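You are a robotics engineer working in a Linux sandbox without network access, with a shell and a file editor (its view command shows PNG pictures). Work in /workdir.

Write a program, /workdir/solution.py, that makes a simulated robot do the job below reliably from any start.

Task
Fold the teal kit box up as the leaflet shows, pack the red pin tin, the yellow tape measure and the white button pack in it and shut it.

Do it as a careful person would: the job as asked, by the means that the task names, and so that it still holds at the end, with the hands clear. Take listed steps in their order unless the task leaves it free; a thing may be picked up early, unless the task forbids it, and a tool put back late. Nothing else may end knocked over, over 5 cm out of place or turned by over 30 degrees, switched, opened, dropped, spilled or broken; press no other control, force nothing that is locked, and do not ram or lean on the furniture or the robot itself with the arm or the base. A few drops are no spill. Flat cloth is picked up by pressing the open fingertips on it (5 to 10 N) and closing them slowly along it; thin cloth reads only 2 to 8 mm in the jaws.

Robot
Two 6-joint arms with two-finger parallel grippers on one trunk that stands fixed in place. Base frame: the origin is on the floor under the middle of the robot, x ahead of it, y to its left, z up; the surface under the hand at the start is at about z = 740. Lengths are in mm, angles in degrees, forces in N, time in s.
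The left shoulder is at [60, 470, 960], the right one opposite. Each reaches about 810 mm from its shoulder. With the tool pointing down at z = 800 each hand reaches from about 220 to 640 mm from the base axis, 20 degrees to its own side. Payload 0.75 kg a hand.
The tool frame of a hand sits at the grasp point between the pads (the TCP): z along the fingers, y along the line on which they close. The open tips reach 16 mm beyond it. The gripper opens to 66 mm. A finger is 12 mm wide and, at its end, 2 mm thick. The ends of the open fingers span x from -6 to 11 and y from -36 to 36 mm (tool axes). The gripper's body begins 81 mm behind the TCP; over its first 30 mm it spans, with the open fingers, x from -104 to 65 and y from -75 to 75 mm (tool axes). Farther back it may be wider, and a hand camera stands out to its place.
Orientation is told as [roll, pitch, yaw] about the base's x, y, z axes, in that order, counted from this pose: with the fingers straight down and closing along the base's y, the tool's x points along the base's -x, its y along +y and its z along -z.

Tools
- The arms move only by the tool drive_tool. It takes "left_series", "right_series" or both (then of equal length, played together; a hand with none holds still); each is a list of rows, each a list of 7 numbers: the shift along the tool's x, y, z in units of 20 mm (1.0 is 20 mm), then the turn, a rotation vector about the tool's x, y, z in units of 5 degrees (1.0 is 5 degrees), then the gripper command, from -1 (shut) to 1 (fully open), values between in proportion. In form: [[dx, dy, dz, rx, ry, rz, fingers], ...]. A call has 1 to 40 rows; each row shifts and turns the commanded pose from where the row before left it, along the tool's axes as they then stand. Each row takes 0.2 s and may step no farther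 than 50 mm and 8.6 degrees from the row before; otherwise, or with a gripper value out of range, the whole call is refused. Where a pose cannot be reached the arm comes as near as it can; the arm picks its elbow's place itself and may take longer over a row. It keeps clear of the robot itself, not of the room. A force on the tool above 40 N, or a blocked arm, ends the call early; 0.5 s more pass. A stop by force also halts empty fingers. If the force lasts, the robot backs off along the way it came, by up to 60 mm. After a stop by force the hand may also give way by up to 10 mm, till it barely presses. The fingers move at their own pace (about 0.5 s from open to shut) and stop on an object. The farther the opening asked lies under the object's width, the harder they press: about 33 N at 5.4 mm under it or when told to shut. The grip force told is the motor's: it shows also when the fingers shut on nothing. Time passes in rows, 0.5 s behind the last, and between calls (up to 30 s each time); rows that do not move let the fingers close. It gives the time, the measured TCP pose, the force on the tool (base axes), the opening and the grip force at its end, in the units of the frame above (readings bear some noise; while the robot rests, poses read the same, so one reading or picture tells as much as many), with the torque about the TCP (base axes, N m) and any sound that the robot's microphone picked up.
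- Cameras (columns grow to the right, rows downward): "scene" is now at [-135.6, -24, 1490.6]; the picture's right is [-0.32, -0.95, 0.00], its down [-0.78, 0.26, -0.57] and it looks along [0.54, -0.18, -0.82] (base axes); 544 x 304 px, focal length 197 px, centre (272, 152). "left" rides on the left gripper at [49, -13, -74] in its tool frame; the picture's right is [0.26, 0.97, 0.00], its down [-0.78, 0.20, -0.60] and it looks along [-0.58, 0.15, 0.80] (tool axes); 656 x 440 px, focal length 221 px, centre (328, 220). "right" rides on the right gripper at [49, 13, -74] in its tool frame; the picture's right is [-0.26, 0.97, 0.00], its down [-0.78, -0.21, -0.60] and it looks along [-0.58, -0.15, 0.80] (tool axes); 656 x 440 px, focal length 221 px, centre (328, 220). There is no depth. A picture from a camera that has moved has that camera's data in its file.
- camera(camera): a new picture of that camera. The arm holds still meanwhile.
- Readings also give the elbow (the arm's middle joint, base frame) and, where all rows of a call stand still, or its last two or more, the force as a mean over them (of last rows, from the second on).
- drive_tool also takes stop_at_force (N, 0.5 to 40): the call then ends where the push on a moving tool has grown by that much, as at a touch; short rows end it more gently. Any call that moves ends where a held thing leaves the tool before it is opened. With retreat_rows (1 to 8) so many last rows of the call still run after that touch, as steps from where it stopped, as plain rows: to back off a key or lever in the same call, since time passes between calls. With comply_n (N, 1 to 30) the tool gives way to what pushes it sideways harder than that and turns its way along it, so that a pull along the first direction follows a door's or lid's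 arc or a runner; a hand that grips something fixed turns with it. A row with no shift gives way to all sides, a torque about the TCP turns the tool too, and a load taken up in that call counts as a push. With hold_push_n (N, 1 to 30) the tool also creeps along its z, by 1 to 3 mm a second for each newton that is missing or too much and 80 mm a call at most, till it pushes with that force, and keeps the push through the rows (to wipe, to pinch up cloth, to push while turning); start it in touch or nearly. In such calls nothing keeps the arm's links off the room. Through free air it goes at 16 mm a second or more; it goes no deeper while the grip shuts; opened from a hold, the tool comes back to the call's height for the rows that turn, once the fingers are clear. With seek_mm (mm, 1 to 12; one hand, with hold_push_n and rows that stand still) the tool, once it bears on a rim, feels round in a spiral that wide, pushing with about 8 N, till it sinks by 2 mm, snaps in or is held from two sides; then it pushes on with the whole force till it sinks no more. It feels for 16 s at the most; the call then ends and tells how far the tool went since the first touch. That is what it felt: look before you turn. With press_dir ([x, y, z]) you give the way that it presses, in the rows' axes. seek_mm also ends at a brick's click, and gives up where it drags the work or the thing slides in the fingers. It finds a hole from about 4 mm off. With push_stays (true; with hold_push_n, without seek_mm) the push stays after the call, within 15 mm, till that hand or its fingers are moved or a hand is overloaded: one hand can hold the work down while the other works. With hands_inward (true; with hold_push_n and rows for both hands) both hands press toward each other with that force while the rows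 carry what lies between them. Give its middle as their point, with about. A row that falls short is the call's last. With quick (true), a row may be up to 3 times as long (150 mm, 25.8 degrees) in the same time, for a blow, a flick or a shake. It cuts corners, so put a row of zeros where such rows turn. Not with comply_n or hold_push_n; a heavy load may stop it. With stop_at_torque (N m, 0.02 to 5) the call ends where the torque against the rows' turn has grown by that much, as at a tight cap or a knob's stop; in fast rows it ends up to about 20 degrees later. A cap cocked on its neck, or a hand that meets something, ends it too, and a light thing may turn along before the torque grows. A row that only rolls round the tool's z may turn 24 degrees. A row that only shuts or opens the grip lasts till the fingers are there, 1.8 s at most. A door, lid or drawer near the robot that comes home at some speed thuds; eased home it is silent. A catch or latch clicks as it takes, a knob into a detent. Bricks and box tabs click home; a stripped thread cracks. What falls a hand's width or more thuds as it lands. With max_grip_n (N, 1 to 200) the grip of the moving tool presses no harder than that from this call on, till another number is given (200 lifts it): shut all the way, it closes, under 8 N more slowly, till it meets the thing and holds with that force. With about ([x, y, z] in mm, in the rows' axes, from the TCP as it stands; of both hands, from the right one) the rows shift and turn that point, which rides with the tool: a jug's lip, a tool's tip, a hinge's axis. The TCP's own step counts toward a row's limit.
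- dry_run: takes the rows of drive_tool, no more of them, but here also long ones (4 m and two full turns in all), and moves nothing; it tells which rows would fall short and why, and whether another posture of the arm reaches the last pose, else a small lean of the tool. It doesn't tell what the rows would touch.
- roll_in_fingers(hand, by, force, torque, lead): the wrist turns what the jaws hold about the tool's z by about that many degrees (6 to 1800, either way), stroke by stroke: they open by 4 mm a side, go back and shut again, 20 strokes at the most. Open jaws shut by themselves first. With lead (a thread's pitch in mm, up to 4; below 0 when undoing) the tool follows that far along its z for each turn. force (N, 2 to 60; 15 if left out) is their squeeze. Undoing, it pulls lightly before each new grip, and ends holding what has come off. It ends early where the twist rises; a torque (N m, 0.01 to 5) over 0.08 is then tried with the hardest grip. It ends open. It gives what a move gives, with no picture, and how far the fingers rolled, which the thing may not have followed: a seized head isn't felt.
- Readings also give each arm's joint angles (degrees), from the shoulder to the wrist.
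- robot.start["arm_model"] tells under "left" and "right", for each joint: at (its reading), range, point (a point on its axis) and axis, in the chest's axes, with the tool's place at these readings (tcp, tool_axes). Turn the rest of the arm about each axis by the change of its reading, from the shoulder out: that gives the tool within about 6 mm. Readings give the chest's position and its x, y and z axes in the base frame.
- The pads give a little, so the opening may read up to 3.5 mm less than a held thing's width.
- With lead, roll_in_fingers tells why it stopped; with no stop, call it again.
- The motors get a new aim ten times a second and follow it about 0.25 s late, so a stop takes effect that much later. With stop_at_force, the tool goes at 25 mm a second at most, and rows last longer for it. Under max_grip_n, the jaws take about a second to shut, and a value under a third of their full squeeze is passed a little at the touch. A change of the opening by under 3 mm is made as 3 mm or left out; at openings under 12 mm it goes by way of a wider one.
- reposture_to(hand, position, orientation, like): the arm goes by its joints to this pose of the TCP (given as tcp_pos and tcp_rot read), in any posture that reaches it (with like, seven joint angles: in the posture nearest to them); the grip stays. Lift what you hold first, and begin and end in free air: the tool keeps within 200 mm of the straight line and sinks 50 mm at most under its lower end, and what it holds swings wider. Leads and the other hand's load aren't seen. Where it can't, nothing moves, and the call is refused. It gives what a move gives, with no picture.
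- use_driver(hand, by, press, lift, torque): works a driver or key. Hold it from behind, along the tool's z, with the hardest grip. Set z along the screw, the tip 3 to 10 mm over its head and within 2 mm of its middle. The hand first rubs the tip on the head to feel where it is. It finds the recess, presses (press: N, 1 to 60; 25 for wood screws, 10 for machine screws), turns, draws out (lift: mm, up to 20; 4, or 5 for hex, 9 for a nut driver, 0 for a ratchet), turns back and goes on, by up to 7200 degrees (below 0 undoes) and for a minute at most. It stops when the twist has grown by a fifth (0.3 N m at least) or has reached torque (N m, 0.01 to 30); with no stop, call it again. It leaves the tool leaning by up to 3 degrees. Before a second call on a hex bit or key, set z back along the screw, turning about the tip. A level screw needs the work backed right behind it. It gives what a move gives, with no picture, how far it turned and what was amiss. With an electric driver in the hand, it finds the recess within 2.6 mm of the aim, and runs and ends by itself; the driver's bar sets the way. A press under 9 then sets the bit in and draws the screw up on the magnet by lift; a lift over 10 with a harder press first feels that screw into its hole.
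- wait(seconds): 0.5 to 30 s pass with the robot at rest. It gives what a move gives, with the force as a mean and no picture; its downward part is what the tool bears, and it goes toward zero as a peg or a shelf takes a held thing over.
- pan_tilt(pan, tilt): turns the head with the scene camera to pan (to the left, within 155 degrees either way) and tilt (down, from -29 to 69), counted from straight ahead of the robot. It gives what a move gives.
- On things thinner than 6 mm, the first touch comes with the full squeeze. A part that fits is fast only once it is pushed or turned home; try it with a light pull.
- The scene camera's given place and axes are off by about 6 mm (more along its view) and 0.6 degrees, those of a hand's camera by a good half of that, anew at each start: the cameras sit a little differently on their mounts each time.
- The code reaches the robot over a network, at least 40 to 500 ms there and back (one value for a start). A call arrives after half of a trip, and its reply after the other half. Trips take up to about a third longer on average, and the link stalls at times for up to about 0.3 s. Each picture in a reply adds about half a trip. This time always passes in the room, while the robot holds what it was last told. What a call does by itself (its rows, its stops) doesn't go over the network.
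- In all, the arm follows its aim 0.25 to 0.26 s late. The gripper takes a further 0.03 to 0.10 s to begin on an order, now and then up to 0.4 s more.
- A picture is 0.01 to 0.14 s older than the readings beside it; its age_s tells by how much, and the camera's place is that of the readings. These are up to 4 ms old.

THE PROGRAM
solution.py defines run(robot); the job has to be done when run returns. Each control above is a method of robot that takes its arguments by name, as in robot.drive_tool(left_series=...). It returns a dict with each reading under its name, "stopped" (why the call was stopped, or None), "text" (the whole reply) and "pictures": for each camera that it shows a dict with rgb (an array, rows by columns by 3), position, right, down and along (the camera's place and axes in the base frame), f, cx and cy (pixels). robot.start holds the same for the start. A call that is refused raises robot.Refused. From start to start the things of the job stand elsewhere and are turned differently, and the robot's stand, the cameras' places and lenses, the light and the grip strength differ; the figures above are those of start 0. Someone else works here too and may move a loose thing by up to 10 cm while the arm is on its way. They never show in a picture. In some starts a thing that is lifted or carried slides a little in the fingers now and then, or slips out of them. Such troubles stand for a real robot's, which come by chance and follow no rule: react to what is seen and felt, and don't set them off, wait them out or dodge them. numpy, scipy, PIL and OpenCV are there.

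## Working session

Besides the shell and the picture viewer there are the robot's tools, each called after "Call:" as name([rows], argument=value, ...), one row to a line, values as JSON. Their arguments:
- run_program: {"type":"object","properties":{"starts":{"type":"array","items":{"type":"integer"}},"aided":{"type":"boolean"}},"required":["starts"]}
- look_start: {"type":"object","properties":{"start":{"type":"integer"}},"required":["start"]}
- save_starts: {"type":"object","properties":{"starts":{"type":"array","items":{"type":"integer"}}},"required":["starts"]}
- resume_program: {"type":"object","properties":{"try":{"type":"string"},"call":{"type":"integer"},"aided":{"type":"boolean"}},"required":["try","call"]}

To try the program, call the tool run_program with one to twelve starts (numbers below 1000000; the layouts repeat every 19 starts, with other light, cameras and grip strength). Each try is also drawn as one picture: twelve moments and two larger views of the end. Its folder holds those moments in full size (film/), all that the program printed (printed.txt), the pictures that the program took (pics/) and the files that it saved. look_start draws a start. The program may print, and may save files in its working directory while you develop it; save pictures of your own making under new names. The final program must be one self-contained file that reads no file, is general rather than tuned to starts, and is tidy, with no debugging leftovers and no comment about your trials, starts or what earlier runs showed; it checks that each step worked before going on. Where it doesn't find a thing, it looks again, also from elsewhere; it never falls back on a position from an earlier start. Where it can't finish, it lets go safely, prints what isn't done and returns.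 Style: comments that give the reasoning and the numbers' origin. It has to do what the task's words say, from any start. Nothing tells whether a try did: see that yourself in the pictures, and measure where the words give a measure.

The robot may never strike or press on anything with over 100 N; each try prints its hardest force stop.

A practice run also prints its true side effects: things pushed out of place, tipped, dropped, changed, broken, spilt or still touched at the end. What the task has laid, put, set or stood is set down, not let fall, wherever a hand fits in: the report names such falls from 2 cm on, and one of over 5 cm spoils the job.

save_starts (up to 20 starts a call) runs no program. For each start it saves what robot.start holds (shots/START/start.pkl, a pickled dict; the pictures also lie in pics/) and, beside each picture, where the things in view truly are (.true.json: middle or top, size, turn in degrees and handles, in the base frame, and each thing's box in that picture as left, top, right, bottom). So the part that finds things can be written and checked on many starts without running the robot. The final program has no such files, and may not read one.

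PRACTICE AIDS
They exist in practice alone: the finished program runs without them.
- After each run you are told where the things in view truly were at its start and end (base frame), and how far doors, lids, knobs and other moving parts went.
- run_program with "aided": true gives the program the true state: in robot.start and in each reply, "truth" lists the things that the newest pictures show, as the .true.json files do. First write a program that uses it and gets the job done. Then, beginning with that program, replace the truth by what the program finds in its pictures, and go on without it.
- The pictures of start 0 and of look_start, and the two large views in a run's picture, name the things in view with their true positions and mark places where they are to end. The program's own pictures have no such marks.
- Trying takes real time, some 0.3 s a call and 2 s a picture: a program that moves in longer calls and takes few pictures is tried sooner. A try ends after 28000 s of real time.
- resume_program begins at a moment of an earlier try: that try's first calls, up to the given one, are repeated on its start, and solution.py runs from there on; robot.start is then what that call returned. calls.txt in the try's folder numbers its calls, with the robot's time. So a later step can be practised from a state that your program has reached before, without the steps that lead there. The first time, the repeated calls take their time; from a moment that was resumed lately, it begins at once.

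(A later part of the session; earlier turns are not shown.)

```bash
cd /workdir/dev; cat src/h_lid.py src/i_pack.py src/j_job.py; cat spy.py truth.py r.py variant.py build.sh lg
```

```text
# ---------------------------------------------------------------------------------------------
# The back wall and the lid.
# ---------------------------------------------------------------------------------------------
LIFTED = 68.0


def made_up(box):
    """The box as it will be once its front is locked and the lid's flaps are folded."""
    return box.but({name: max(box[name], 88) for name in ('far', 'near', 'front', 'top', 'inner', 'far wing', 'near wing')},
                   tuck=max(box['tuck'], 70))


def lifting_pose(box, back, opening, share):
    """The left hand on the tuck flap, by which it lifts the lid; it turns by a share of the lid's angle only."""
    bent, axis = box.but(back=back), box.R @ PANELS['back'].axis
    R = rot(axis, box['tuck'] + box['lid'] + box['back'] - 90 + share * (back - box['back'])) @ aim(box['yaw'], 90)
    return Pose(bent.at(0, TUCK_END - 16, CARD / 2, 'tuck'), R, opening, 1.5 * bent.inward('back') * (back > box['back']))


def lid_pose(box, back, lid, radius, force):
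    """The shut left hand pushing on the lid from behind, so many mm from its crease."""
    bent = box.but(back=back, lid=lid)
    R = aim(box['yaw'] - 90, np.interp(back + lid, [40, 90, 160], [18, 32, 55]))
    return touching(bent.at(0, LID_CREASE + radius, 0, 'lid'), R, force * bent.inward('lid'), bent.inward('lid'))


def behind_lid(box, radius):
    start = lid_pose(box, box['back'], box['lid'], radius, 0)
    return [start.shifted(60 * box.R[:, 1]), start.shifted(12 * box.R[:, 1])]


def tuck_pose(box, lid, tuck):
    """The shut right hand pushing on the tuck flap from the front."""
    bent, radius = box.but(back=90, lid=lid, tuck=tuck), 29
    force = crease_moment('tuck', box['tuck'], tuck) / radius
    return touching(bent.at(0, TUCK_CREASE + radius, 0, 'tuck'), aim(box['yaw'] + 90, 36),
                    force * bent.inward('tuck'), bent.inward('tuck'))


def on_ridge(box, push):
    """The right hand lying on the top of the front wall, which a fingertip would slip off."""
    R = aim(box['yaw'] + 90, 33)
    return Pose(box.at(0, -72, WALL + CARD + 0.5) + 14 * R[:, 2] + 10.4 * R[:, 0] * np.sign(R[2, 0]), R, 0, box.R @ vec(0, *push))


def back_step(box):
    box = made_up(box)
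    rest, upright = box.but(back=max(box['back'], set_after(LIFTED))), box.but(back=92)
    for share in (0.7, 0.45):
        lifting = [lifting_pose(box, box['back'], 30, share).free(70)] + [lifting_pose(box, a, 0, share) for a in (0, LIFTED)]
        pushing = [*behind_lid(rest, 122), lid_pose(box, 92, 0, 122, 2)]
        for v, elevation, spin in ((-5, 76, -90), (-5, 76, 90), (8, 64, -90), (8, 64, 90), (-5, 70, 0)):
            hold = holding(box, 'right', v, elevation, -12 * Z, spin)
            yield Way((share, hold), {'left': lifting * (box['back'] < 22) + pushing, 'right': [hold.free(80), hold]},
                      clearance([hold], raised(upright)) + 4)


def shut_step(box):
    box = made_up(box).but(back=max(box['back'], 45))
    left = [*behind_lid(box, 110), lid_pose(box, 90, 0, 110, 2), lid_pose(box, 90, 90, 75, 18)]
    right = [on_ridge(box, (0, 0)).free(50), on_ridge(box, (3, -14)), tuck_pose(box, 66, 55), tuck_pose(box, 75, 100)]
    yield Way((), {'left': left, 'right': right}, AMPLE)


class Lid(Tray):
    def lift_lid(self, share):
        body, box = self.body, self.box
        body.fly('left', lifting_pose(box, box['back'], 30, share).free(32), within=2)
        body.fly('left', lifting_pose(box, box['back'], 30, share), step=10)
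        body.play({'left': [lifting_pose(box, box['back'], 0, share)] * 7}, max_grip_n=18)
        body.follow('left', [lifting_pose(box, a, 0, share) for a in np.linspace(box['back'], LIFTED, 9)[1:]], every=2, step=12)
        down = [lifting_pose(box, a, 0, share).free() for a in np.linspace(LIFTED, set_after(LIFTED), 4)]
        loose = down[-1].but(opening=34)
        body.move('left', *down, loose, loose, loose.shifted(-45 * loose.R[:, 2]), step=12)
        self.box = box.but(back=set_after(LIFTED))

    def raise_back(self, share, hold):
        body = self.body
        self.press('right', hold.placed(self.box.placing))
        if self.box['back'] < 22:
            self.lift_lid(share)
            self.go('left', behind_lid(self.box, 122)[0])
            self.observe('left')
        box = self.box
        if box['back'] >= 22:
            angles = np.linspace(box['back'], 92, 9)
            body.fly('left', behind_lid(box, 122)[1], within=3)
            body.follow('left', [lid_pose(box, a, box['lid'], 122, a / 50) for a in angles], every=3, step=12)
            self.box = box.but(back=set_after(92))
            body.move('left', *[lid_pose(box, a, box['lid'], 122, 0) for a in np.linspace(92, 40, 5)],
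                      behind_lid(self.box, 122)[0], step=16)
        self.let_go('right', 80)
        self.observe(*HANDS)

    def fold_back(self, later):
        for _ in range(4):
            if self.box['back'] > 38:
                return
            self.raise_back(*self.get_ready(back_step, later))
        if self.box['back'] < 30:
            raise Failed('the back wall does not stay up')

    def push_shut(self):
        body, box, V = self.body, self.box, self.box.R[:, 1]
        self.press('right', on_ridge(box, (3, -14)))
        body.fly('left', behind_lid(box, 110)[1], within=3)
        body.heard = ''
        # The back wall has to stand before the wings come down, which is from 43 degrees of the lid on.
        body.follow('left', [lid_pose(box, a, box['lid'], 110, a / 45) for a in np.linspace(box['back'], 90, 6)], every=3, step=12)
        body.follow('left', [lid_pose(box, 90, a, np.interp(a, [0, 66], [110, 75]), 3) for a in (12, 24, 35, 44, 52, 58)
                             if a > box['lid'] or a == 58], step=8)
        clear = tuck_pose(box, 66, box['tuck']).free().shifted(-22 * V)
        self.let_go('right', 8)
        body.fly('right', self.arms['right'].goal.shifted(-45 * V), clear, step=12, within=2)
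        body.follow('left', [lid_pose(box, 90, a, 75, 3.5) for a in (63, 66, 66)])
        body.look('right')
        # The left hand leans forward against the push on the tuck flap.
        last = tuck_pose(box, 66, 105)
        braced = lid_pose(box, 90, 66, 75, 5)
        body.follow('left', [braced.but(push=braced.push - 0.3 * last.push)], limit=(14, 10))
        body.follow('right', [tuck_pose(box, 66, a) for a in np.linspace(min(box['tuck'], 95), 105, 4)])
        for lid in (70, 73, 76):
            down = lid_pose(box, 90, lid, 75, 6)
            body.play({hand: body.path(hand, [pose.shifted(self.arms[hand].ahead)], 3) for hand, pose in
                       (('left', down.but(push=down.push - 0.3 * last.push)), ('right', tuck_pose(box, lid, 104)))})
        body.follow('left', [lid_pose(box, 90, 78, 75, 6)])
        body.move('right', self.arms['right'].pose.free(3).shifted(-12 * V), clear.shifted(-25 * V), step=8)
        body.look('right')
        for lid, force in ((84, 7), (90, 8), (90, 14), (90, 20)):
            body.follow('left', [lid_pose(box, 90, lid, 75, force)], limit=(10, 3))
        self.let_go('left', 40)
        body.fly('left', self.arms['left'].goal.free(90).shifted(40 * V))
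        self.box = box.but(back=90, lid=90, tuck=90)
        self.observe(*HANDS)

    def shut(self):
        for _ in range(2):
            self.get_ready(shut_step)
            self.push_shut()
            if self.box['back'] + self.box['lid'] > 170 and self.box['lid'] > 84:
                return
        raise Failed('the lid does not stay shut')


# ---------------------------------------------------------------------------------------------
# Packing.
# ---------------------------------------------------------------------------------------------
# Length, width and height (mm).
SIZES = {'red pin tin': (66, 44, 20), 'white button pack': (70, 46, 21), 'yellow tape measure': (50, 50, 19)}
# Where each may lie in the box, as (u, v, direction of its length). These leave room for the fingers
# beside it, and for the wings and the tuck flap along the walls.
SLOTS = {'red pin tin': ((-39, 25, 0), (-31, 26, 90)), 'white button pack': ((39, 25, 0), (31, 25, 90)),
         'yellow tape measure': ((0, -33, 90),)}


class Thing:
    """A thing to be packed: the middle of its underside, and the direction of its length."""

    def __init__(self, name, foot, yaw):
        self.name, self.foot, self.yaw = name, np.array(foot, float), yaw
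        self.length, self.width, self.height = SIZES[name]

    def grip(self, heading, tilt, opening, lean=0.0):
        """The hand across its width, tilted along its length and leaning sideways, the tips 4 mm over its foot."""
        R = rot(rot(Z, heading) @ X, lean) @ aim(heading, 90 - tilt)
        return Pose(self.foot + (10 + abs(lean) / 4) * Z + 6 * R[:, 2], R, opening)


class Packer(Lid):
    def best_pick(self, thing, tilt):
        """The margin and the pose with which the right hand takes a thing at a tilt."""
        turns = (0, 180) if thing.length > thing.width else (0, 45, 90, 135, 180, 225, 270, 315)
        picks = [(lean, thing.grip(thing.yaw + turn, tilt, FULL_OPENING, lean)) for lean in (0, 7, -7, 14, -14) for turn in turns]
        rated = [(min(AMPLE, *(self.margin('right', pose, False) for pose in (pick, pick.free(80)))) - abs(lean) / 2
                  - abs(self.arms['right'].joints(pick)[5]) / 100 + 1, pick) for lean, pick in picks]
        return max(rated, key=lambda pair: pair[0])

    def pack_step(self, name):
        def step(box):
            box = made_up(box).but(back=max(box['back'], 46))
            points, thing = raised(box), self.things[name]
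            for tilt in (0, 12, -12, 25, -25):
                reach, pick = self.best_pick(thing, tilt)
                for u, v, yaw in SLOTS[name]:
                    for turn in (0, 180):
                        put = Thing(name, box.at(u, v, CARD), yaw).grip(yaw + turn, tilt, thing.width + 7)
                        yield Way((pick, put), {'right': [put.free(85), put]}, min(reach, clearance([put], points) + 8))
        return step

    def pack(self, name, later):
        body, arm, step = self.body, self.arms['right'], self.pack_step(name)
        if self.choose(step)[0] < -10:
            raise Failed(f'the right hand cannot bring the {name} into the box')
        pick, put = self.choose(step)[1].settings
        self.go('right', pick.free(90))
        self.find_things()
        pick, put = self.choose(step)[1].settings
        thing, put = self.things[name], put.placed(self.box.placing)
        body.fly('right', pick.free(30), within=1.5)
        body.fly('right', pick, step=8, within=2.5)
        body.play({'right': [pick.but(opening=0)] * 8}, max_grip_n=12)
        body.fly('right', pick.but(opening=0).free(85), step=14)
        self.go('right', put.but(opening=0).free(85))
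        body.look('right')
        body.fly('right', put.but(opening=0).free(55), within=1.5)
        body.fly('right', put.but(opening=0).free(8), step=8, within=1.5)
        body.move('right', put.but(opening=0, push=-2 * Z), step=3)
        body.play({'right': [put] * 4})
        body.fly('right', put.free(20), put.free(95), step=10)
        self.observe('right')


# ---------------------------------------------------------------------------------------------
# The job.
# ---------------------------------------------------------------------------------------------
class Job(Packer):
    def survey(self):
        body = self.body
        views = [View(name, picture) for name, picture in body.robot.start['pictures'].items()]
        maps = sum(card_map(view, view.given) * (1 if view.name == 'scene' else 0.3) for view in views)
        _, box = search_blank(maps, np.arange(-60, 61, 3))
        body.fly('right', self.PARK['right'])
        views = []
        for hand, s in SIDE.items():
            x, y = box['x'], box['y'] + (60 if hand == 'left' else -30)
            for dx, dy, z, R in ((-20, 90, 900, aim(-90 * s, 90, 15 * s)), (-20, 20, 850, aim(-80 * s, 60, 90 * s)),
                                 (-40, 20, 870, aim(0, 105)), (10, 20, 850, aim(-60 * s, 55, -100 * s)),
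                                 (-10, 60, 850, aim(-90 * s, 80))):
                pose = Pose((max(x + dx, 290), y + dy * s, z), R, FULL_OPENING)
                while inside_range(self.arms[hand].joints(pose)) < 6 and abs(pose.p[1]) < 400:
                    pose = pose.shifted(vec(-5, 20 * s, 0))
                body.fly(hand, *self.arms[hand].swing(self.arms[hand].goal, pose)[1:], step=32)
                views.append(body.look(hand))
            body.fly(hand, *self.arms[hand].swing(self.arms[hand].goal, self.PARK[hand])[1:], step=32)
        views.append(body.look('scene'))
        cals, body.scene_error, self.box, misses = calibrate(views, box)
        for hand, arm in self.arms.items():
            arm.cal = cals[hand]
            arm.goal = arm.pose
        return misses

    def fold_sides(self):
        self.fold('far', 90, 76, *VARIANT['side'], [strokes_on('near')])
        self.fold('near', 90, 76, *VARIANT['side'], [ear_step(EARS[0])])

    def fold_ears(self):
        for i, name in enumerate(EARS):
            self.fold_ear(name, [*map(ear_step, EARS[i + 1:]), front_step])

    def fold_flaps(self):
        later = [strokes_on('near wing'), strokes_on('tuck')]
        self.fold('far wing', 89, 86, 165, 24, 14, later)
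        self.fold('near wing', 89, 86, 165, 24, 14, later[1:])
        self.fold('tuck', *VARIANT['tuck'], 24, 14, [])

    def stand_back(self):
        self.find_things()
        steps = [back_step, *map(self.pack_step, SIZES), shut_step]
        if min(self.choose(step)[0] for step in steps) < 3:
            self.slide(self.best_placing(steps[0], steps[1:]))
        self.fold_back(steps[1:])

    def pack_all(self):
        self.park('left')
        for name in SIZES:
            self.pack(name, [])


# ------------------------------- development only -------------------------------
import pickle, glob, time, sys, types, traceback
np.set_printoptions(suppress=True, precision=1, linewidth=200)
LOG = open('log.txt', 'w')
def log(*a): print(*a, file=LOG, flush=True)
SHORT = {'left side': 'near', 'right side': 'far', 'left front ear': 'near front ear', 'right front ear': 'far front ear', 'left back ear': 'near back ear',
         'right back ear': 'far back ear', 'front wall': 'front', 'wall top': 'top', 'inner wall': 'inner', 'back wall': 'back', 'lid': 'lid', 'left lid wing': 'near wing', 'right lid wing': 'far wing'}
ABBR = {'far': 'F', 'near': 'N', 'front': 'fr', 'top': 'to', 'inner': 'in', 'back': 'ba', 'lid': 'li', 'tuck': 'tu', 'far wing': 'Fw', 'near wing': 'Nw', 'far front ear': 'Ff', 'near front ear': 'Nf', 'far back ear': 'Fb', 'near back ear': 'Nb'}
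class Spy:
    def __init__(s, robot, n=0):
        s.robot = robot; s.start = robot.start; s.Refused = robot.Refused; s.n = n; s.truth = robot.start.get('truth'); s.last = robot.start; s.bad = 0; s.known = {}; s.things = {}; s.shown = {}; s.note()
    def __getattr__(s, name):
        def call(**kw):
            r = getattr(s.robot, name)(**kw); s.n += 1; s.truth = r.get('truth', s.truth); s.note()
            if 'left_tcp_pos' in r: s.last = r
            if r.get('t', 0) > VARIANT.get('limit', 1e9): raise RuntimeError('time cap')
            extra = [l for l in r['text'].split('\n') if not l.startswith(('t:', 'left_', 'right_', 'chest', 'left joints', 'right joints', 'head', 'taken', 'stops so far'))]
            if extra: log('   !', s.n, str(extra)[:220])
            return r
        return call
    def note(s):
        for t in s.truth or []:
            s.things[t['name']] = t
            if t['name'] == 'teal kit box': s.known.update(x=t['centre'][0], y=t['centre'][1], yaw=t['yaw'], z=t['centre'][2], tilt=t['tilt'])
            elif 'now' in t and t['name'].startswith('teal'): s.known[SHORT.get(t['name'][13:], 'tuck')] = t['now']
    def state(s): return {k: v for k, v in s.known.items() if k not in ('z', 'tilt')}
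    def brief(s, full=False):
        out = [f'{ABBR.get(k, k)}={v:g}' for k, v in s.known.items() if (abs(v) > .5 and (k != 'z' or v > 742) if full else abs(v - s.shown.get(k, 0)) >= 1)]
        s.shown.update({k: v for k, v in s.known.items() if full or abs(v - s.shown.get(k, 0)) >= 1}); return ' '.join(out)
JOB = None
def who():
    skip = ('play', 'spy_play', 'move', 'fly', 'follow', 'who', '<listcomp>', '<dictcomp>', 'spy_look', 'look')
    return next(f'{f.name}' for f in traceback.extract_stack()[::-1] if f.name not in skip)
_play = Body.play
def spy_play(self, paths, free=False, **options):
    done = _play(self, paths, free, **options); box = JOB.box if JOB else None; parts = []
    for h in paths:
        a = self.arms[h]; R = box.R if box else np.eye(3)
        parts.append(f"{h[0]} {np.round(box.local(a.pose.p) if box else a.pose.p).astype(int)} e{(a.pose.p - a.goal.p + a.ahead) @ R} F{np.round(a.force @ R).astype(int)} o{a.opening:.0f} g{self.reply[h + '_gripper_force']:.0f}")
    log(' ', self.robot.n, who(), *parts, '|', self.robot.brief()); return done
Body.play = spy_play
PICS = []
_look = Body.look
def spy_look(self, name):
    view = _look(self, name)
    PICS.append(dict(n=self.robot.n, name=name, q=view.q, opening=view.opening, truth=dict(self.robot.known), things=dict(self.robot.things), who=[f.name for f in traceback.extract_stack()[-5:-1]], prior=JOB.box.state if JOB and JOB.box else None,
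                     cal={h: a.cal.values for h, a in self.arms.items()}, arms={h: (a.q, a.opening) for h, a in self.arms.items()}, scene_error=self.scene_error, frame=getattr(JOB, 'frame', None)))
    pickle.dump(PICS, open('pics.pkl', 'wb')); return view
Body.look = spy_look
def timed(cls, name, show=lambda *a: ''):
    f = getattr(cls, name)
    def g(self, *a, **k):
        t = time.process_time(); log(f'>{name}', *[x for x in a if isinstance(x, (str, int, float, np.ndarray))]); r = f(self, *a, **k)
        if show(r) != '': log(f'<{name}', show(r), f'cpu {time.process_time() - t:.1f}')
        return r
    setattr(cls, name, g)
timed(Placer, 'best_placing', lambda r: str(r)); timed(Folder, 'stroke'); timed(Tray, 'push_ear'); timed(Tray, 'roll_front'); timed(Tray, 'raise_front'); timed(Lid, 'raise_back'); timed(Lid, 'push_shut'); timed(Packer, 'pack')
_choose = Placer.choose
def spy_choose(self, step):
    r = _choose(self, step); log('  margin', step.__qualname__.split('.')[0], round(r[0], 1)); return r
Placer.choose = spy_choose
def _mod():
    m = types.ModuleType('solmod'); sys.modules['solmod'] = m
    for k, v in list(globals().items()):
        if isinstance(v, type) and v.__module__ in (__name__, 'solmod', 'builtins') and k[0].isupper(): v.__module__ = 'solmod'; setattr(m, k, v)
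def save(job, name):
    _mod(); body = job.body; r, rep = body.robot, body.reply; body.robot = None; body.reply = {k: v for k, v in rep.items() if k != 'pictures'}
    pickle.dump((r.n, r.known, r.things, job), open(f'ck_{name}.pkl', 'wb')); body.robot = r; body.reply = rep; log('CHECKPOINT', name, 'call', r.n, 't', rep['t'], r.brief(True))
def job_from(robot, run, name):
    global JOB
    _mod(); n, known, things, JOB = pickle.load(open(glob.glob(f'/workdir/runs/{run}*/ck_{name}.pkl')[0], 'rb'))
    JOB.body.robot = Spy(robot, n); JOB.body.robot.known = {**known, **JOB.body.robot.known}; JOB.body.robot.things = {**things, **JOB.body.robot.things}; return JOB
def to_seen(job, p, yaw):
    """true frame -> the frame of the calibration"""
    true, seen = job.frame; d = seen[2] - true[2]
    return (rot(Z, d) @ (vec(p[0], p[1], 0) - true * [1, 1, 0]) + seen * [1, 1, 0])[:2], yaw + d
def true_observe(self, *hands):
    r = self.body.robot
    for h in hands: self.body.look(h)
    if len(hands) != 1: self.body.look('scene')
    st = r.state(); p, yaw = to_seen(self, (st['x'], st['y']), st['yaw'])
    self.box = self.box.but(st).placed((*p, yaw)); log('   ->', r.n, r.brief(True))
    if 'box leaflet' in r.things:
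        t = r.things['box leaflet']; p, yaw = to_seen(self, vec(*t['centre']) - rot(Z, t['yaw'] + 90) @ X * 96, t['yaw'] + 90); self.leaflet = Leaflet(p, yaw)
    elif self.leaflet is None: self.leaflet = Leaflet((max(self.box['x'] + 151, 474), 140), 0)
    if 'notions board' not in r.things and self.board is None: self.board = Board((450, -240), 0)
    if 'notions board' in r.things:
        t = r.things['notions board']; self.board = Board(*to_seen(self, t['centre'], t['yaw']))
Room.observe = true_observe
def true_things(self):
    self.body.look('right'); self.things = {}
    for name in SIZES:
        if name not in self.body.robot.things: self.body.look('scene')
        t = self.body.robot.things[name]; p, yaw = to_seen(self, t['centre'], t['yaw']); self.things[name] = Thing(name, (*p, t['foot_top_z'][0]), yaw)
        log('   thing', name, t['centre'], t['yaw'], t['tilt'])
Room.find_things = true_things
def begin(robot):
    global JOB
    JOB = job = Job(Body(Spy(robot))); misses = job.survey(); st = job.body.robot.state()
    job.frame = (vec(st['x'], st['y'], st['yaw']), job.box.placing)
    log('SURVEY', *job.frame, [(len(r), np.median(abs(r)).round(2).item()) for r in misses]); [log(a.cal.values) for a in job.arms.values()]
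    job.observe(); return job
def layout_of(robot):
    t = next(t for t in robot.start['truth'] if t['name'] == 'teal kit box')
    return int(np.argmin(length(np.load('/workdir/dev/trueposes.npy')[:, :3] - [*t['centre'][:2], t['yaw']])))
def stages(job, first='fold_sides', last=None):
    names = ['fold_sides', 'fold_ears', 'lock_front', 'fold_flaps', 'stand_back', 'pack_all', 'shut']
    try:
        for name in names[names.index(first):names.index(last) + 1 if last else None]:
            getattr(job, name)(); save(job, name)
        print('done')
    except Exception as e:
        log(traceback.format_exc()); print('failed in', name, repr(e))
    print(job.body.robot.brief(True))
def run(robot):
    n = layout_of(robot)
    VARIANT.update({16: dict(pry=8, chunk=1), 4: dict(pry=6, side=(165, 200, 22), chunk=1), 7: dict(pry=10, side=(175, 200, 30), chunk=1), 12: dict(pry=8, lead=2), 0: dict(pry=7, lead=4, side=(175, 200, 25)),
                    2: dict(lid=1), 5: dict(lid=1, tuck=(68, 62, 138)), 18: dict(lid=1)}[n])
    log('LAYOUT', n, VARIANT)
    job = begin(robot); save(job, 'survey')
    stages(job, 'fold_flaps', 'pack_all') if 'lid' in VARIANT else stages(job)
VARIANT = dict(side=(170, 200, 27), lead=3, pry=8, chunk=3, pinch=((3, 14), (10, 22), (18, 30)), tries=1, tuck=(88, 84, 165), limit=1250)
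#!/bin/bash
cd /workdir/dev; cat src/*.py "$@" > ../solution.py; python3 -m py_compile ../solution.py
#!/bin/bash
d=$(ls -d /workdir/runs/${1:-}* | tail -1); echo $d; sed 's/  */ /g; s/\[ /[/g; s/ \]/]/g' $d/log.txt | cut -c1-${2:-260}; tail -c 1500 $d/printed.txt
```

```bash
cd /workdir/dev; cat src/b_vision.py; cat stub.py all.sh mont.py
```

```text
# ---------------------------------------------------------------------------------------------
# Seeing. The box is found by fitting the edges of its model to the pictures.
# ---------------------------------------------------------------------------------------------
class View:
    """One picture, with the joint readings of the hand that took it (None for the scene camera)."""

    def __init__(self, name, picture, q=None, opening=None):
        self.name, self.q, self.opening = name, q, opening
        self.f, self.centre = picture['f'], vec(picture['cx'], picture['cy']) - 0.5
        self.given = (np.array(picture['position'], float),
                      np.array([picture['right'], picture['down'], picture['along']], float).T)
        self.rgb = np.asarray(picture['rgb'], np.float32)
        self.height, self.width = self.rgb.shape[:2]
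        smooth = cv2.GaussianBlur(self.rgb, (0, 0), 1.0)
        # Teal lacks red. The ratio tells card from table in any light; the difference places an edge.
        self.excess = self.rgb[..., 1:].mean(2) - self.rgb[..., 0]
        self.bright = self.rgb.max(2)
        self.teal = (smooth[..., 1:].mean(2) + 12) / (smooth[..., 0] + 12) > 1.32
        self.dark = (smooth.max(2) < 72) & ~self.teal

    def project(self, camera, points):
        local = (points - camera[0]) @ camera[1]
        return self.f * local[..., :2] / np.maximum(local[..., 2:], 1.0) + self.centre

    def depth(self, camera, points):
        return (points - camera[0]) @ camera[1][:, 2]

    def on_plane(self, camera, pixels, z):
        rays = np.concatenate([(pixels - self.centre) / self.f, np.ones_like(pixels[..., :1])], -1) @ camera[1].T
        return camera[0] + rays * (z - camera[0][2]) / np.minimum(rays[..., 2:], -1e-3)

    def sample(self, image, pixels, outside=0.0):
        return map_coordinates(np.asarray(image, np.float32), [pixels[..., 1], pixels[..., 0]], order=1, cval=outside)

    def from_above(self, camera, image, z):
        """The image as a map of the plane at height z, on the cells of GRID; 0 where it isn't seen."""
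        points = np.dstack([GRID, np.full(GRID.shape[:2], z)])
        return self.sample(image, self.project(camera, points)) * (self.depth(camera, points) > 20)

    def normals(self, camera, points, along, outward):
        """Where points of an edge show, and the picture's direction across the edge to its outer side."""
        at = self.project(camera, points)
        tangent = self.project(camera, points + along) - at
        normal = tangent[:, ::-1] * [1, -1] / np.maximum(np.linalg.norm(tangent, axis=1, keepdims=True), 1e-6)
        side = np.sum((self.project(camera, points + outward) - at) * normal, axis=1, keepdims=True)
        return at, normal * np.where(side < 0, -1, 1)

    def steps(self, image, at, normal, reach, allowed):
        """Looks across an edge, within reach pixels, for the steepest fall of the image that
        allowed(pixels inside, pixels outside) admits. Gives its size and its place."""
        offsets = np.arange(-reach - 1.5, reach + 1.6, 0.5)
        line = at[:, None] + normal[:, None] * offsets[:, None]
        step = normal[:, None]
        fall = np.nan_to_num(self.sample(image, line - step, np.nan) - self.sample(image, line + step, np.nan))
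        score = fall * allowed(line - 2.5 * step, line + 2.5 * step) * (1 - 0.4 * (offsets / (reach + 1.5)) ** 2)
        best = score[:, 3:-3].argmax(1)[:, None] + 3
        near = best + np.arange(-3, 4)
        weight = np.take_along_axis(fall, near, 1)
        weight = np.maximum(weight - 0.4 * weight[:, 3:4], 0) + 1e-9
        shift = (weight * offsets[near]).sum(1) / weight.sum(1)
        return np.take_along_axis(score, best, 1)[:, 0], at + normal * shift[:, None]


CELL = 4.0
GRID = np.dstack(np.meshgrid(np.arange(-60, 900, CELL), np.arange(-640, 720, CELL), indexing='ij'))


def edge_samples(panel, spacing=4.0):
    """Points along a panel's outline, with the outward direction there, in the blank's frame."""
    points, outward = [], []
    for a, b in zip(panel.outline, np.roll(panel.outline, -1, 0)):
        span, along = length(b - a) - 4, unit(b - a)
        count = max(1, int(span / spacing))
        points += [[*(a + along * t), CARD / 2] for t in 2 + (np.arange(count) + 0.5) * span / count]
        outward += [[along[1], -along[0], 0]] * count
    return np.array(points), np.array(outward)


EDGES = {name: edge_samples(panel) for name, panel in PANELS.items()}


def first_hit(box, origin, targets):
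    """How far along the ray to each target (as a share of its length) the first panel is met."""
    nearest = np.full(len(targets), np.inf)
    for name, panel in PANELS.items():
        p, R = box.frame(name)
        start, rays = (origin - p) @ R, (targets - origin) @ R
        sides = np.roll(panel.outline, -1, 0) - panel.outline
        inward = sides[:, ::-1] * [-1, 1]
        for height in (0, CARD):
            share = (height - start[2]) / np.where(np.abs(rays[:, 2]) < 1e-9, 1e-9, rays[:, 2])
            met = start[:2] + rays[:, :2] * share[:, None]
            inside = np.all(met @ inward.T >= np.sum(panel.outline * inward, axis=1), axis=1) & (share > 0)
            nearest = np.where(inside, np.minimum(nearest, share), nearest)
    return nearest


class Outline:
    """The edge points of a box's model that a camera should see, and where they should show."""

    def __init__(self, view, camera, box):
        names, flat, points, along, outward = [], [], [], [], []
        for name, (samples, out) in EDGES.items():
            p, R = box.frame(name)
            eye = (camera[0] - p) @ R - samples
            # Where the cut rim faces the camera the outline is the far face's edge, else the near one's.
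            shown = samples + Z * (CARD / 2 * np.sign(eye[:, 2:]) * -np.sign(np.sum(eye * out, 1, keepdims=True)))
            names += [name] * len(samples)
            flat.append(shown)
            points.append(p + shown @ R.T)
            along.append(np.cross(Z, out) @ R.T)
            outward.append((out + (shown - samples)) @ R.T)
        names, flat, points, along, outward = np.array(names), *map(np.vstack, (flat, points, along, outward))
        at, normal = view.normals(camera, points, along, outward)
        depth = view.depth(camera, points)
        keep = (depth > 25) & np.all((at > 3) & (at < [view.width - 4, view.height - 4]), axis=1)
        # A ray just outside the edge shows what lies behind it: nothing of the box, or a farther panel.
        beside = np.c_[(at + 2.5 * normal - view.centre) / view.f, np.ones(len(at))] * depth[:, None]
        behind = np.full(len(at), -np.inf)
        behind[keep] = (first_hit(box, camera[0], camera[0] + beside[keep] @ camera[1].T) - 1) * depth[keep]
        keep &= behind > 10
        self.names, self.flat, self.at, self.normal = names[keep], flat[keep], at[keep], normal[keep]
        self.against_room = np.isinf(behind[keep])


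class Matches:
    """Edge points of the box's model, paired with the places where a picture shows them."""

    def __init__(self, view, camera, box, reach):
        outline = Outline(view, camera, box)

        def card_to_room(inside, outside):
            # A dark neighbour may be a finger in front of the card, so such edges are left out.
            return view.sample(view.teal, inside) * (1 - view.sample(view.teal | view.dark, outside, 1))

        size, found = view.steps(view.excess, outline.at, outline.normal, reach, card_to_room)
        keep = (size > 10) & outline.against_room
        self.view, self.found, self.normal = view, found[keep], outline.normal[keep]
        self.names, self.flat = outline.names[keep], outline.flat[keep]
        self.groups = [(name, self.names == name) for name in set(self.names)]

    def misses(self, camera, box):
        points = np.zeros_like(self.flat)
        for name, rows in self.groups:
            p, R = box.frame(name)
            points[rows] = p + self.flat[rows] @ R.T
        return np.sum((self.view.project(camera, points) - self.found) * self.normal, axis=1)


def robust_fit(misses, spread, start, scale):
    """Least squares in which the pixel misses count less beyond scale, while each unknown is drawn
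    to zero as its spread says. Gives the unknowns and their standard errors."""
    x = start.copy()
    for _ in range(4):
        miss = misses(x)
        slopes = np.column_stack([(misses(x + 0.01 * step) - miss) / 0.01 for step in np.eye(len(x))])
        # Neighbouring edge points err together, so each counts as if it were good to 1.5 px only.
        weight = 1 / (1 + (miss / scale) ** 2) / max(1.5, scale) ** 2
        normal = (slopes.T * weight) @ slopes + np.diag(spread ** -2.0)
        step = np.linalg.solve(normal, (slopes.T * weight) @ miss + x / spread ** 2)
        x -= step
        if np.abs(step).max() < 0.02:
            break
    return x, np.sqrt(np.diag(np.linalg.inv(normal)))


def moved(camera, x):
    return camera[0] + x[:3], turn_by(x[3:6]) @ camera[1]


def search_blank(maps, yaws):
    """Slides the flat blank over a map that is positive on card and negative on bare table."""
    size, best = 181, (-np.inf, None)
    for yaw in yaws:
        box = Box(dict(x=0, y=0, yaw=yaw))
        shape = np.zeros((size, size), np.float32)
        for panel in PANELS.values():
            corners = np.array([box.at(u, v)[1::-1] for u, v in panel.outline]) / CELL + size // 2
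            cv2.fillPoly(shape, [np.round(corners).astype(np.int32)], 1)
        shape -= (cv2.dilate(shape, np.ones((9, 9))) - shape) * 1.5
        score = cv2.filter2D(maps.astype(np.float32), -1, shape, borderType=cv2.BORDER_CONSTANT)
        cell = np.unravel_index(score.argmax(), score.shape)
        if score[cell] > best[0]:
            best = (score[cell], Box(dict(x=GRID[cell][0], y=GRID[cell][1], yaw=yaw)))
    return best


def card_map(view, camera):
    return view.from_above(camera, view.teal * 1.0 - (~view.teal & ~view.dark), TABLE + CARD)


def finger_edges(opening):
    """Points on the outlines of both fingers near their ends (tool frame, measured on the gripper)."""
    lines = [((9.0, 0.1, 16.5), (-0.4, 0.0, 16.5), 0.2, 0.8, 6), ((-0.4, 0.0, 16.5), (-19.0, 5.1, -35), 0.04, 0.9, 16),
             ((9.0, 2.26, 17.2), (14.57, 13.72, -10), 0.06, 0.9, 14)]
    points, along, outward = [], [], []
    for s in (1, -1):
        for a, b, first, last, count in lines:
            a, b = [(vec(*end) + Y * opening / 2) * [1, s, 1] for end in (a, b)]
            on = a + (b - a) * np.linspace(first, last, count)[:, None]
            points.append(on)
            along.append(np.tile(unit(b - a), (count, 1)))
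            outward.append((on - vec(0, s * (opening / 2 + 3), 0)) / 20)
    return map(np.vstack, (points, along, outward))


def find_mount(views):
    """How a hand's camera sits on its mount, from where the open fingers show in its pictures."""
    hand = views[0].name
    points, along, outward = finger_edges(views[0].opening)

    def mount(shift):
        return Calibration(hand, np.r_[np.zeros(9), shift, np.zeros(3)]).mount()

    # The fingers stand still in the picture while the room moves, so the brightest of all views is clean.
    light = np.log(np.max([view.bright for view in views], axis=0) + 30)
    view = views[0]
    _, normal = view.normals(mount(np.zeros(3)), points, along, outward)
    span = np.arange(-8, 8.1, 1.0)
    shifts = np.stack(np.meshgrid(span, span, span), -1).reshape(-1, 1, 3)
    at = view.project(mount(np.zeros(3)), points - shifts)
    contrast = np.clip(view.sample(light, at + 2 * normal) - view.sample(light, at - 2 * normal), 0, 0.6)
    shift = shifts[contrast.sum(1).argmax(), 0]
    for reach in (3, 2):
        size, found = view.steps(-np.exp(light), view.project(mount(shift), points), normal, reach, lambda *_: 1)
        good = size > 15
        shift, _ = robust_fit(lambda x: 4 * np.sum(((view.project(mount(x), points) - found) * normal)[good], 1),
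                              np.full(3, 3.0), shift, 2.0)
    return shift


def place_camera(view, camera, box):
    """Where a camera truly is, as the flat blank shows it, starting from a rough place."""
    _, seen = search_blank(card_map(view, camera), box['yaw'] + np.arange(-10, 10.1, 2.5))
    turn = box.R @ seen.R.T
    start = np.r_[box.origin + turn @ (camera[0] - seen.origin) - camera[0], turn_of(turn)]
    best = None
    for x in (start, np.zeros(6)):
        for reach in (16, 12, 8, 5, 3, 2):
            matches = Matches(view, moved(camera, x), box, reach)
            x, _ = robust_fit(lambda x: matches.misses(moved(camera, x), box), np.r_[[12.0] * 3, [3.5] * 3], x, reach / 3)
        count = np.sum(np.abs(matches.misses(moved(camera, x), box)) < 0.7)
        if best is None or count > best[0]:
            best = (count, matches)
    return best


def calibrate(views, box):
    """Finds both arms' calibrations and the flat blank's place from pictures of the blank."""
    mounts = {hand: find_mount([view for view in views if view.name == hand]) for hand in HANDS}
    base = {hand: np.r_[np.zeros(9), mounts[hand], np.zeros(3)] for hand in HANDS}
    spread = Calibration.SPREAD.copy()
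    spread[9:12] = 0.35

    def unpack(x):
        cals = {hand: Calibration(hand, base[hand] + x[15 * i:15 * i + 15]) for i, hand in enumerate(HANDS)}
        cameras = [cals[view.name].camera(view.q) if view.name in cals else moved(view.given, x[30:36])
                   for view in views]
        return cals, cameras, box.but({key: box[key] + d for key, d in zip(('x', 'y', 'yaw'), x[36:])})

    def misses(x):
        _, cameras, placed = unpack(x)
        return np.concatenate([m.misses(camera, placed) for m, camera in zip(matches, cameras)])

    spread = np.r_[spread, spread, [5.0] * 3, [0.5] * 3, 30, 30, 10]
    x = np.zeros(39)
    matches = [place_camera(view, camera, box)[1] for view, camera in zip(views, unpack(x)[1])]
    for scale in (20, 8, 3):
        x, _ = robust_fit(misses, spread, x, scale)
    for reach in (5, 3, 2):
        _, cameras, placed = unpack(x)
        matches = [Matches(view, camera, placed, reach) for view, camera in zip(views, cameras)]
        x, _ = robust_fit(misses, spread, x, reach / 3)
    cals, cameras, placed = unpack(x)
    return cals, x[30:36], placed, [m.misses(camera, placed) for m, camera in zip(matches, cameras)]
# kinematic dry run of the whole job: python3 stub.py STARTS...
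import os, sys, pickle, json, glob, time
os.makedirs('/tmp/off', exist_ok=True); os.chdir('/tmp/off')
exec(open('/workdir/solution.py').read())
TP = np.load('/workdir/dev/trueposes.npy')
class Kin:
    Refused = Exception
    def __init__(s, n):
        s.start = pickle.load(open(f'/workdir/shots/{n}/start.pkl', 'rb')); s.pose = {h: read_pose(s.start, h) for h in HANDS}; s.open = {h: 66 for h in HANDS}; s.t = 0; s.pics = 0
        s.start['truth'] = [t for f in glob.glob(f'/workdir/shots/{n}/pics/*.true.json') for t in json.load(open(f))['things']]
    def reply(s):
        r = dict(stopped=None, text='t: 0', t=s.t)
        for h, (p, R) in s.pose.items():
            r.update({h + '_tcp_pos': p, h + '_tcp_rot': Rotation.from_matrix(R @ FINGERS_DOWN).as_euler('xyz', degrees=True), h + '_opening': s.open[h], h + '_contact_force': np.zeros(3), h + '_gripper_force': 0})
        return r
    def drive_tool(s, **kw):
        for h in HANDS:
            for row in kw.get(h + '_series', []):
                p, R = s.pose[h]; s.pose[h] = (p + R @ np.array(row[:3]) * 20, R @ turn_by(np.array(row[3:6]) * 5)); s.open[h] = (row[6] + 1) * 33
                assert length(np.array(row[:3])) <= 2.5 and length(np.array(row[3:6])) <= 1.72
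        s.t += 0.2 * len(kw.get('left_series', kw.get('right_series'))) + 0.7
        return s.reply()
    def camera(s, camera): s.pics += 1; return {**s.reply(), 'pictures': s.start['pictures']}
def give(self, q, pose): return _give(self, q, pose) * (np.ndim(q) > 1)
_give = Arm.give; Arm.give = give
def observe(self, *hands):
    self.body.looked = True; self.body.robot.robot.pics += len(hands)
    if self.box['inner'] == 46: self.box = self.box.but(front=90, top=90, inner=90, far=89, near=89)
    for w in ('far wing', 'near wing', 'tuck', 'far', 'near'):
        if self.box[w] == 85: self.box = self.box.but({w: 91})
    if self.box['tuck'] > 70 and VARIANT['tuck'][0] < 70: self.box = self.box.but(tuck=72)
Room.observe = observe
_slide = Placer.slide
def slide(self, placing): self.slides.append((who(), np.round(placing).astype(int).tolist())); _slide(self, placing)
Placer.slide = slide
for n in map(int, sys.argv[1:]):
    LOG = open(f'log{n}.txt', 'w'); t0 = time.time()
    VARIANT.update(tuck=((88, 84, 165), (68, 62, 138))[n % 2])
    robot = Kin(n); JOB = job = Job(Body(Spy(robot))); job.slides = []
    for a in job.arms.values(): a.lag[:] = 0; a.learn = lambda b: None
    job.box = Box(dict(zip(('x', 'y', 'yaw'), TP[n][:3]))); job.frame = (job.box.placing,) * 2
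    T = job.body.robot.things
    T.setdefault('box leaflet', dict(centre=(632, 147, 0) if n == 16 else (max(TP[n][0] + 247, 570), 140, 0), yaw=-90))
    if 'notions board' not in T: T['notions board'] = dict(centre=(vec(*T['red pin tin']['centre']) + T['white button pack']['centre']) / 2, yaw=T['red pin tin']['yaw'] - 3)
    t = T['box leaflet']; job.leaflet = Leaflet(vec(*t['centre']) - rot(Z, t['yaw'] + 90) @ X * 96, t['yaw'] + 90)
    t = T.get('notions board'); job.board = Board(t['centre'], t['yaw'])
    for k in SIZES:
        if k not in T: T[k] = dict(centre=2 * vec(*t['centre']) - next(T[o]['centre'] for o in SIZES if o in T and o[0] != 'y') if k[0] != 'y' else t['centre'], yaw=t['yaw'], tilt=0, foot_top_z=[749, 769])
    for h in HANDS[::-1]: job.body.fly(h, job.PARK[h])
    save = lambda *a: None
    try: stages(job)
    except Exception as e: print('ERR', repr(e))
    print(n, 'foot', round(job.leaflet.foot[0]), 'calls', job.body.robot.n, 't', round(robot.t), 'pics', robot.pics, 'cpu', round(time.time() - t0), np.round(TP[n][:3]), [s[1] for s in job.slides])
cd /workdir/dev; (python3 stub.py 0 1 2 3 4 5 6 7 8 16 > /tmp/a.txt 2>&1 &  python3 stub.py 9 10 11 12 13 14 15 17 18 > /tmp/b.txt 2>&1; wait); cat /tmp/a.txt /tmp/b.txt | grep -v '^x=\|^done' | cut -c1-250 | sed 's/, /,/g'
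import cv2, numpy as np, sys, glob
def mont(ims, out, cols=3, w=656, labels=None):
    L=[]
    for i,im in enumerate(ims):
        h=int(round(w*440/656)); c=np.zeros((h,w,3),np.uint8); s=min(w/im.shape[1],h/im.shape[0])
        r=cv2.resize(im,None,fx=s,fy=s,interpolation=cv2.INTER_AREA if s<1 else cv2.INTER_CUBIC)[:h,:w]; c[:r.shape[0],:r.shape[1]]=r
        if labels: cv2.putText(c,str(labels[i]),(4,16),0,0.55,(0,0,0),3); cv2.putText(c,str(labels[i]),(4,16),0,0.55,(0,255,255),1)
        L.append(c)
    while len(L)%cols: L.append(np.zeros_like(L[0]))
    cv2.imwrite(out,np.vstack([np.hstack(L[i:i+cols]) for i in range(0,len(L),cols)]))
def bright(im,g=0.6): return (255*(im/255.)**g).astype(np.uint8)
if __name__=='__main__':
    run=sorted(glob.glob(f'/workdir/runs/{sys.argv[1]}*'))[0]
    fs=sorted(glob.glob(run+'/pics/*.png'))[3:]
    sl=eval('np.s_['+sys.argv[2]+']') if len(sys.argv)>2 else np.s_[:]
    fs=fs[sl] if isinstance(sl,slice) else [fs[i] for i in np.atleast_1d(sl)]
    cols=int(sys.argv[3]) if len(sys.argv)>3 else 3; w=int(sys.argv[4]) if len(sys.argv)>4 else 544
    ims=[cv2.imread(f) for f in fs]
    ims=[bright(im if 'scene' in f else cv2.rotate(im,cv2.ROTATE_180),0.75) for im,f in zip(ims,fs)]
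    mont(ims,'/workdir/v/m.png',cols,w,[f.split('/')[-1][:-4] for f in fs]); print(len(fs))
```

```bash
cd /workdir/dev; sed -n '/^def front_angle/,$p' old/g_tray_039.py | grep -v '^$' | sed '/def push_ear/,/does not stay folded/d'; ls ../runs | tail -22
```

```text
def front_angle(box):
    return box['front'] + box['top'] + box['inner']
def on_flap(box, elevation, finger, tip, opening, push, moment=0.0):
    """The right hand comes along the blank and closes in its direction. The tip of its upper finger (1) or
    of its lower one (-1) is at a point."""
    R = aim(box['yaw'] + 90, elevation, -90)
    half = R[:, 1] * np.sign(R[:, 1] @ box.R[:, 1]) * finger * opening / 2
    return Pose(tip - half, R, opening, push, np.cross(half, push) + moment * box.R @ PANELS['top'].axis)
def beyond(box, table):
    """The rows of a table of (front, top, inner, ...) that the flap has not reached yet, each with the box bent so."""
    rows = [row for row in table if sum(row[:3]) > front_angle(box) + 2] or table[-1:]
    return [(box.but({name: max(angle, box[name]) for name, angle in zip(('front', 'top', 'inner'), row)}), *row[3:]) for row in rows]
def prying_poses(box, force):
    """The lower finger scrapes along the table to the rim of the flat flap and bears on it endwise, so hard
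    that friction lifts the rim as the hand rises. One of the creases then gives, and the rim stays off the table."""
    poses = [on_flap(box, 80, -1, bent.at(0, INNER_END, 0.3, 'inner'), 40, bent.frame('inner')[1] @ vec(0, share * force, up))
             for bent, share, up in [(box, 1, -4)] + beyond(box, [
                 (1, 1, 1, 1, 0), (2.5, 3, 2.5, 1, 1.5), (4, 6, 5, 1, 2), (5, 10, 9, 1, 2.7), (6, 15, 13, 1, 3.5), (7, 22, 16, 0.8, 3)])]
    return [poses[0].free().shifted(-5 * box.R[:, 1]), *poses]
def wedging_poses(box):
    """The lower finger goes under the raised rim like a wedge, lifts the flap, and slides down it to the front wall."""
    poses = []
    for front, depth, push in ((0, 6, (3, -2)), (7, 8, (3.5, 1.5)), (18, 14, (3, 1.5)), (30, 22, (3, 1))):
        bent = box.but(front=box['front'] + front, top=box['top'] + min(front, 7), inner=box['inner'] + min(front, 6))
        if not poses or bent['front'] < WEDGE - 8:
            rim, slope = bent.at(0, INNER_END, 0, 'inner'), max(front_angle(bent), WEDGE)
            tip = rim + box.R @ vec(0, cos(slope), -sin(slope)) * min(depth, (rim[2] - TABLE - 1.4) / sin(WEDGE))
            poses.append(on_flap(box, WEDGE, -1, tip, 44, box.R @ vec(0, *push)))
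    bent = box.but(front=WEDGE)
    poses += [on_flap(box, WEDGE, -1, bent.at(0, v, 0, panel), 44, bent.frame('front')[1] @ vec(0, 1.5, 3))
              for v, panel in ((INNER_CREASE - 8, 'inner'), (TOP_CREASE + 4, 'front'))]
    return [poses[0].free().shifted(-8 * box.R[:, 1]), *poses]
def clamping_pose(box, front, elevation, push, moment):
    """The shut fingers hold the flap up to the first crease of the top and a little beyond it."""
    bend = min(elevation - front, 90)
    bent = box.but(front=front, top=elevation - front)
    tips = bent.at(0, TOP_CREASE + 4 * cos(bend) - CARD / 2 * sin(bend), CARD / 2 + sin(bend), 'top')
    return on_flap(box, elevation, 0, tips, 0, push * bent.inward('front'), moment)
def creasing_poses(box, steepest):
    """The hand turns up and takes the front wall down onto the table, which bends the one crease that it does not clamp."""
    return [clamping_pose(box, front, WEDGE + share * (steepest - WEDGE), push, moment) for front, share, push, moment in (
        (WEDGE, 0, 3, 0), (44, 0.2, -4, 300), (34, 0.4, -5.5, 330), (23, 0.6, -7, 330), (12, 0.8, -8, 330), (0, 1, -12, 330))]
def rolling_poses(box):
    """The upper fingertip takes the inner wall over and down, close to the creases, and at last drags it downward,
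    which keeps the top square. The lower finger lies against the front wall, which must not lean in."""
    V, poses = box.R[:, 1], []
    for bent, radius, elevation, push in [(box, 22, 45, (0, 0))] + beyond(box, VARIANT['roll']):
        elevation = max(elevation, front_angle(bent) - 175)
        tip, wall = bent.at(0, INNER_CREASE - radius, 0, 'inner'), bent.inward('front')
        opening = (tip - bent.at(0, -HALF_DEPTH, 0, 'front')) @ wall / ((sin(elevation) * V + cos(elevation) * Z) @ wall)
        poses.append(on_flap(box, elevation, 1, tip, max(opening, 9), box.R @ vec(0, *push)))
    poses[0] = poses[0].but(opening=poses[1].opening).shifted(-6 * box.inward('inner'))
    return [poses[0].shifted(-30 * poses[0].R[:, 2]), *poses]
def front_stage(box):
    if box['top'] > 34 or front_angle(box) > 100:
        return 'roll'
    return 'crease' if box.at(0, INNER_END, 0, 'inner')[2] > TABLE + 4 else 'pry'
def front_view(box):
    """Where the right hand waits and looks while it works on the front."""
    return Pose(box.at(0, -165, 115), aim(box['yaw'] + 90, 62, -90), FULL_OPENING)
def front_step(box):
    box = box.but({side: max(box[side], 80) for side in ('far', 'near')}).but({ear: max(box[ear], 75) for ear in EARS})
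    # The holder leans toward the front, against the push that the other hand gives.
    hold = holding(box, 'left', 40, 48, vec(0, -3, -21))
    rolling = rolling_poses(box.but(front=24, top=50, inner=10))
    for steepest in (108, 100):
        early = [prying_poses(box, 13)[1], wedging_poses(box)[0], creasing_poses(box, steepest)[-1], clamping_pose(box, 55, steepest, 3, 0)]
        keys = [front_view(box), *early * (front_stage(box) != 'roll'), rolling[0], rolling[-7], rolling[-1]]
        yield Way((steepest, hold), {'left': [hold.free(70), hold], 'right': keys}, clearance([hold], raised(box)) + 6)
class Tray(Folder):
    def pry_front(self, force):
        body, poses = self.body, prying_poses(self.box, force)
        body.fly('right', poses[0].free(10), within=1.5)
        body.move('right', poses[0], poses[0].but(push=-4 * Z), poses[1].but(push=3 * self.box.R[:, 1] - 4 * Z), poses[1], step=3)
        body.move('right', *poses[2:], step=5)
        body.move('right', poses[-1].free(), poses[-1].free(15).shifted(-15 * self.box.R[:, 1]), step=8)
        self.box = self.box.but(top=self.box['top'] + 7, inner=self.box['inner'] + 7)
    def crease_top(self, steepest):
        body, box = self.body, self.box
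        wedging, creasing = wedging_poses(box), creasing_poses(box, steepest)
        body.fly('right', wedging[0].free(40).shifted(-10 * box.R[:, 1]), wedging[0].free(8), step=14, within=2)
        body.move('right', wedging[0].but(push=-3 * Z), wedging[1], step=3)
        body.follow('right', wedging[2:] + wedging[-1:], every=2, limit=(8, 6))
        body.follow('right', [creasing[0].but(opening=13)] * 2, limit=(8, 6), max_grip_n=200)
        body.play({'right': [creasing[0].shifted(self.arms['right'].ahead)] * 3})
        body.follow('right', creasing[1:], every=VARIANT['every'], limit=(8, 6), step=8)
        body.move('right', clamping_pose(box, 0, steepest, -3, 100), max_grip_n=10)
        body.move('right', *[clamping_pose(box, front, steepest, 3.5, 0) for front in (18, 36, 55)], step=8)
        loose = clamping_pose(box, 40, steepest - 12, 0, 0).but(opening=50)
        body.move('right', loose, loose.shifted(-70 * loose.R[:, 2]), step=12)
        self.box = box.but(front=24, top=50, inner=10)
    def roll_front(self):
        body, arm, poses = self.body, self.arms['right'], rolling_poses(self.box)
        body.fly('right', poses[0].shifted(-30 * poses[0].R[:, 2]), poses[0], poses[1], step=14, within=1.5)
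        body.heard = ''
        if body.follow('right', poses[2:], limit=VARIANT['limit'], step=5, max_grip_n=VARIANT['grip']):
            pinch = poses[-1].but(opening=0)
            for down, squeeze in VARIANT['pinch']:
                if 'click' not in body.heard:
                    body.follow('right', [pinch.but(push=pinch.push * [1, 1, 0] - down * Z)], limit=(10, 3), max_grip_n=squeeze)
        loose = arm.pose.but(opening=24)
        body.move('right', loose, loose.but(opening=50), step=6)
        body.move('right', loose.but(opening=60).free(55), step=10)
        self.box = self.box.but(front=90, top=90, inner=90) if 'click' in body.heard else self.box.but(front=50, top=45, inner=45)
    def lock_front(self):
        steepest, hold = self.get_ready(front_step)
        self.press('left', hold.placed(self.box.placing))
        tries = []
        while front_angle(self.box) < 250:
            stage = front_stage(self.box)
            if tries.count(stage) > VARIANT['tries']:
                raise Failed('the front wall does not lock')
            if stage == 'pry':
                self.pry_front(13 + 2 * tries.count(stage))
            elif stage == 'crease':
                self.crease_top(steepest)
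            else:
                self.roll_front()
            tries.append(stage)
            self.body.fly('right', front_view(self.box))
            self.observe(*HANDS)
        self.let_go('left')
032_start5
032_start7
032_start9
033_start13
033_start16
033_start18
033_start7
033_start9
034_start18
035_start16
036_start16
037_start16
038_start16
039_start16
040_start100
040_start102
040_start107
040_start111
040_start113
040_start95
040_start97
040_start99
```

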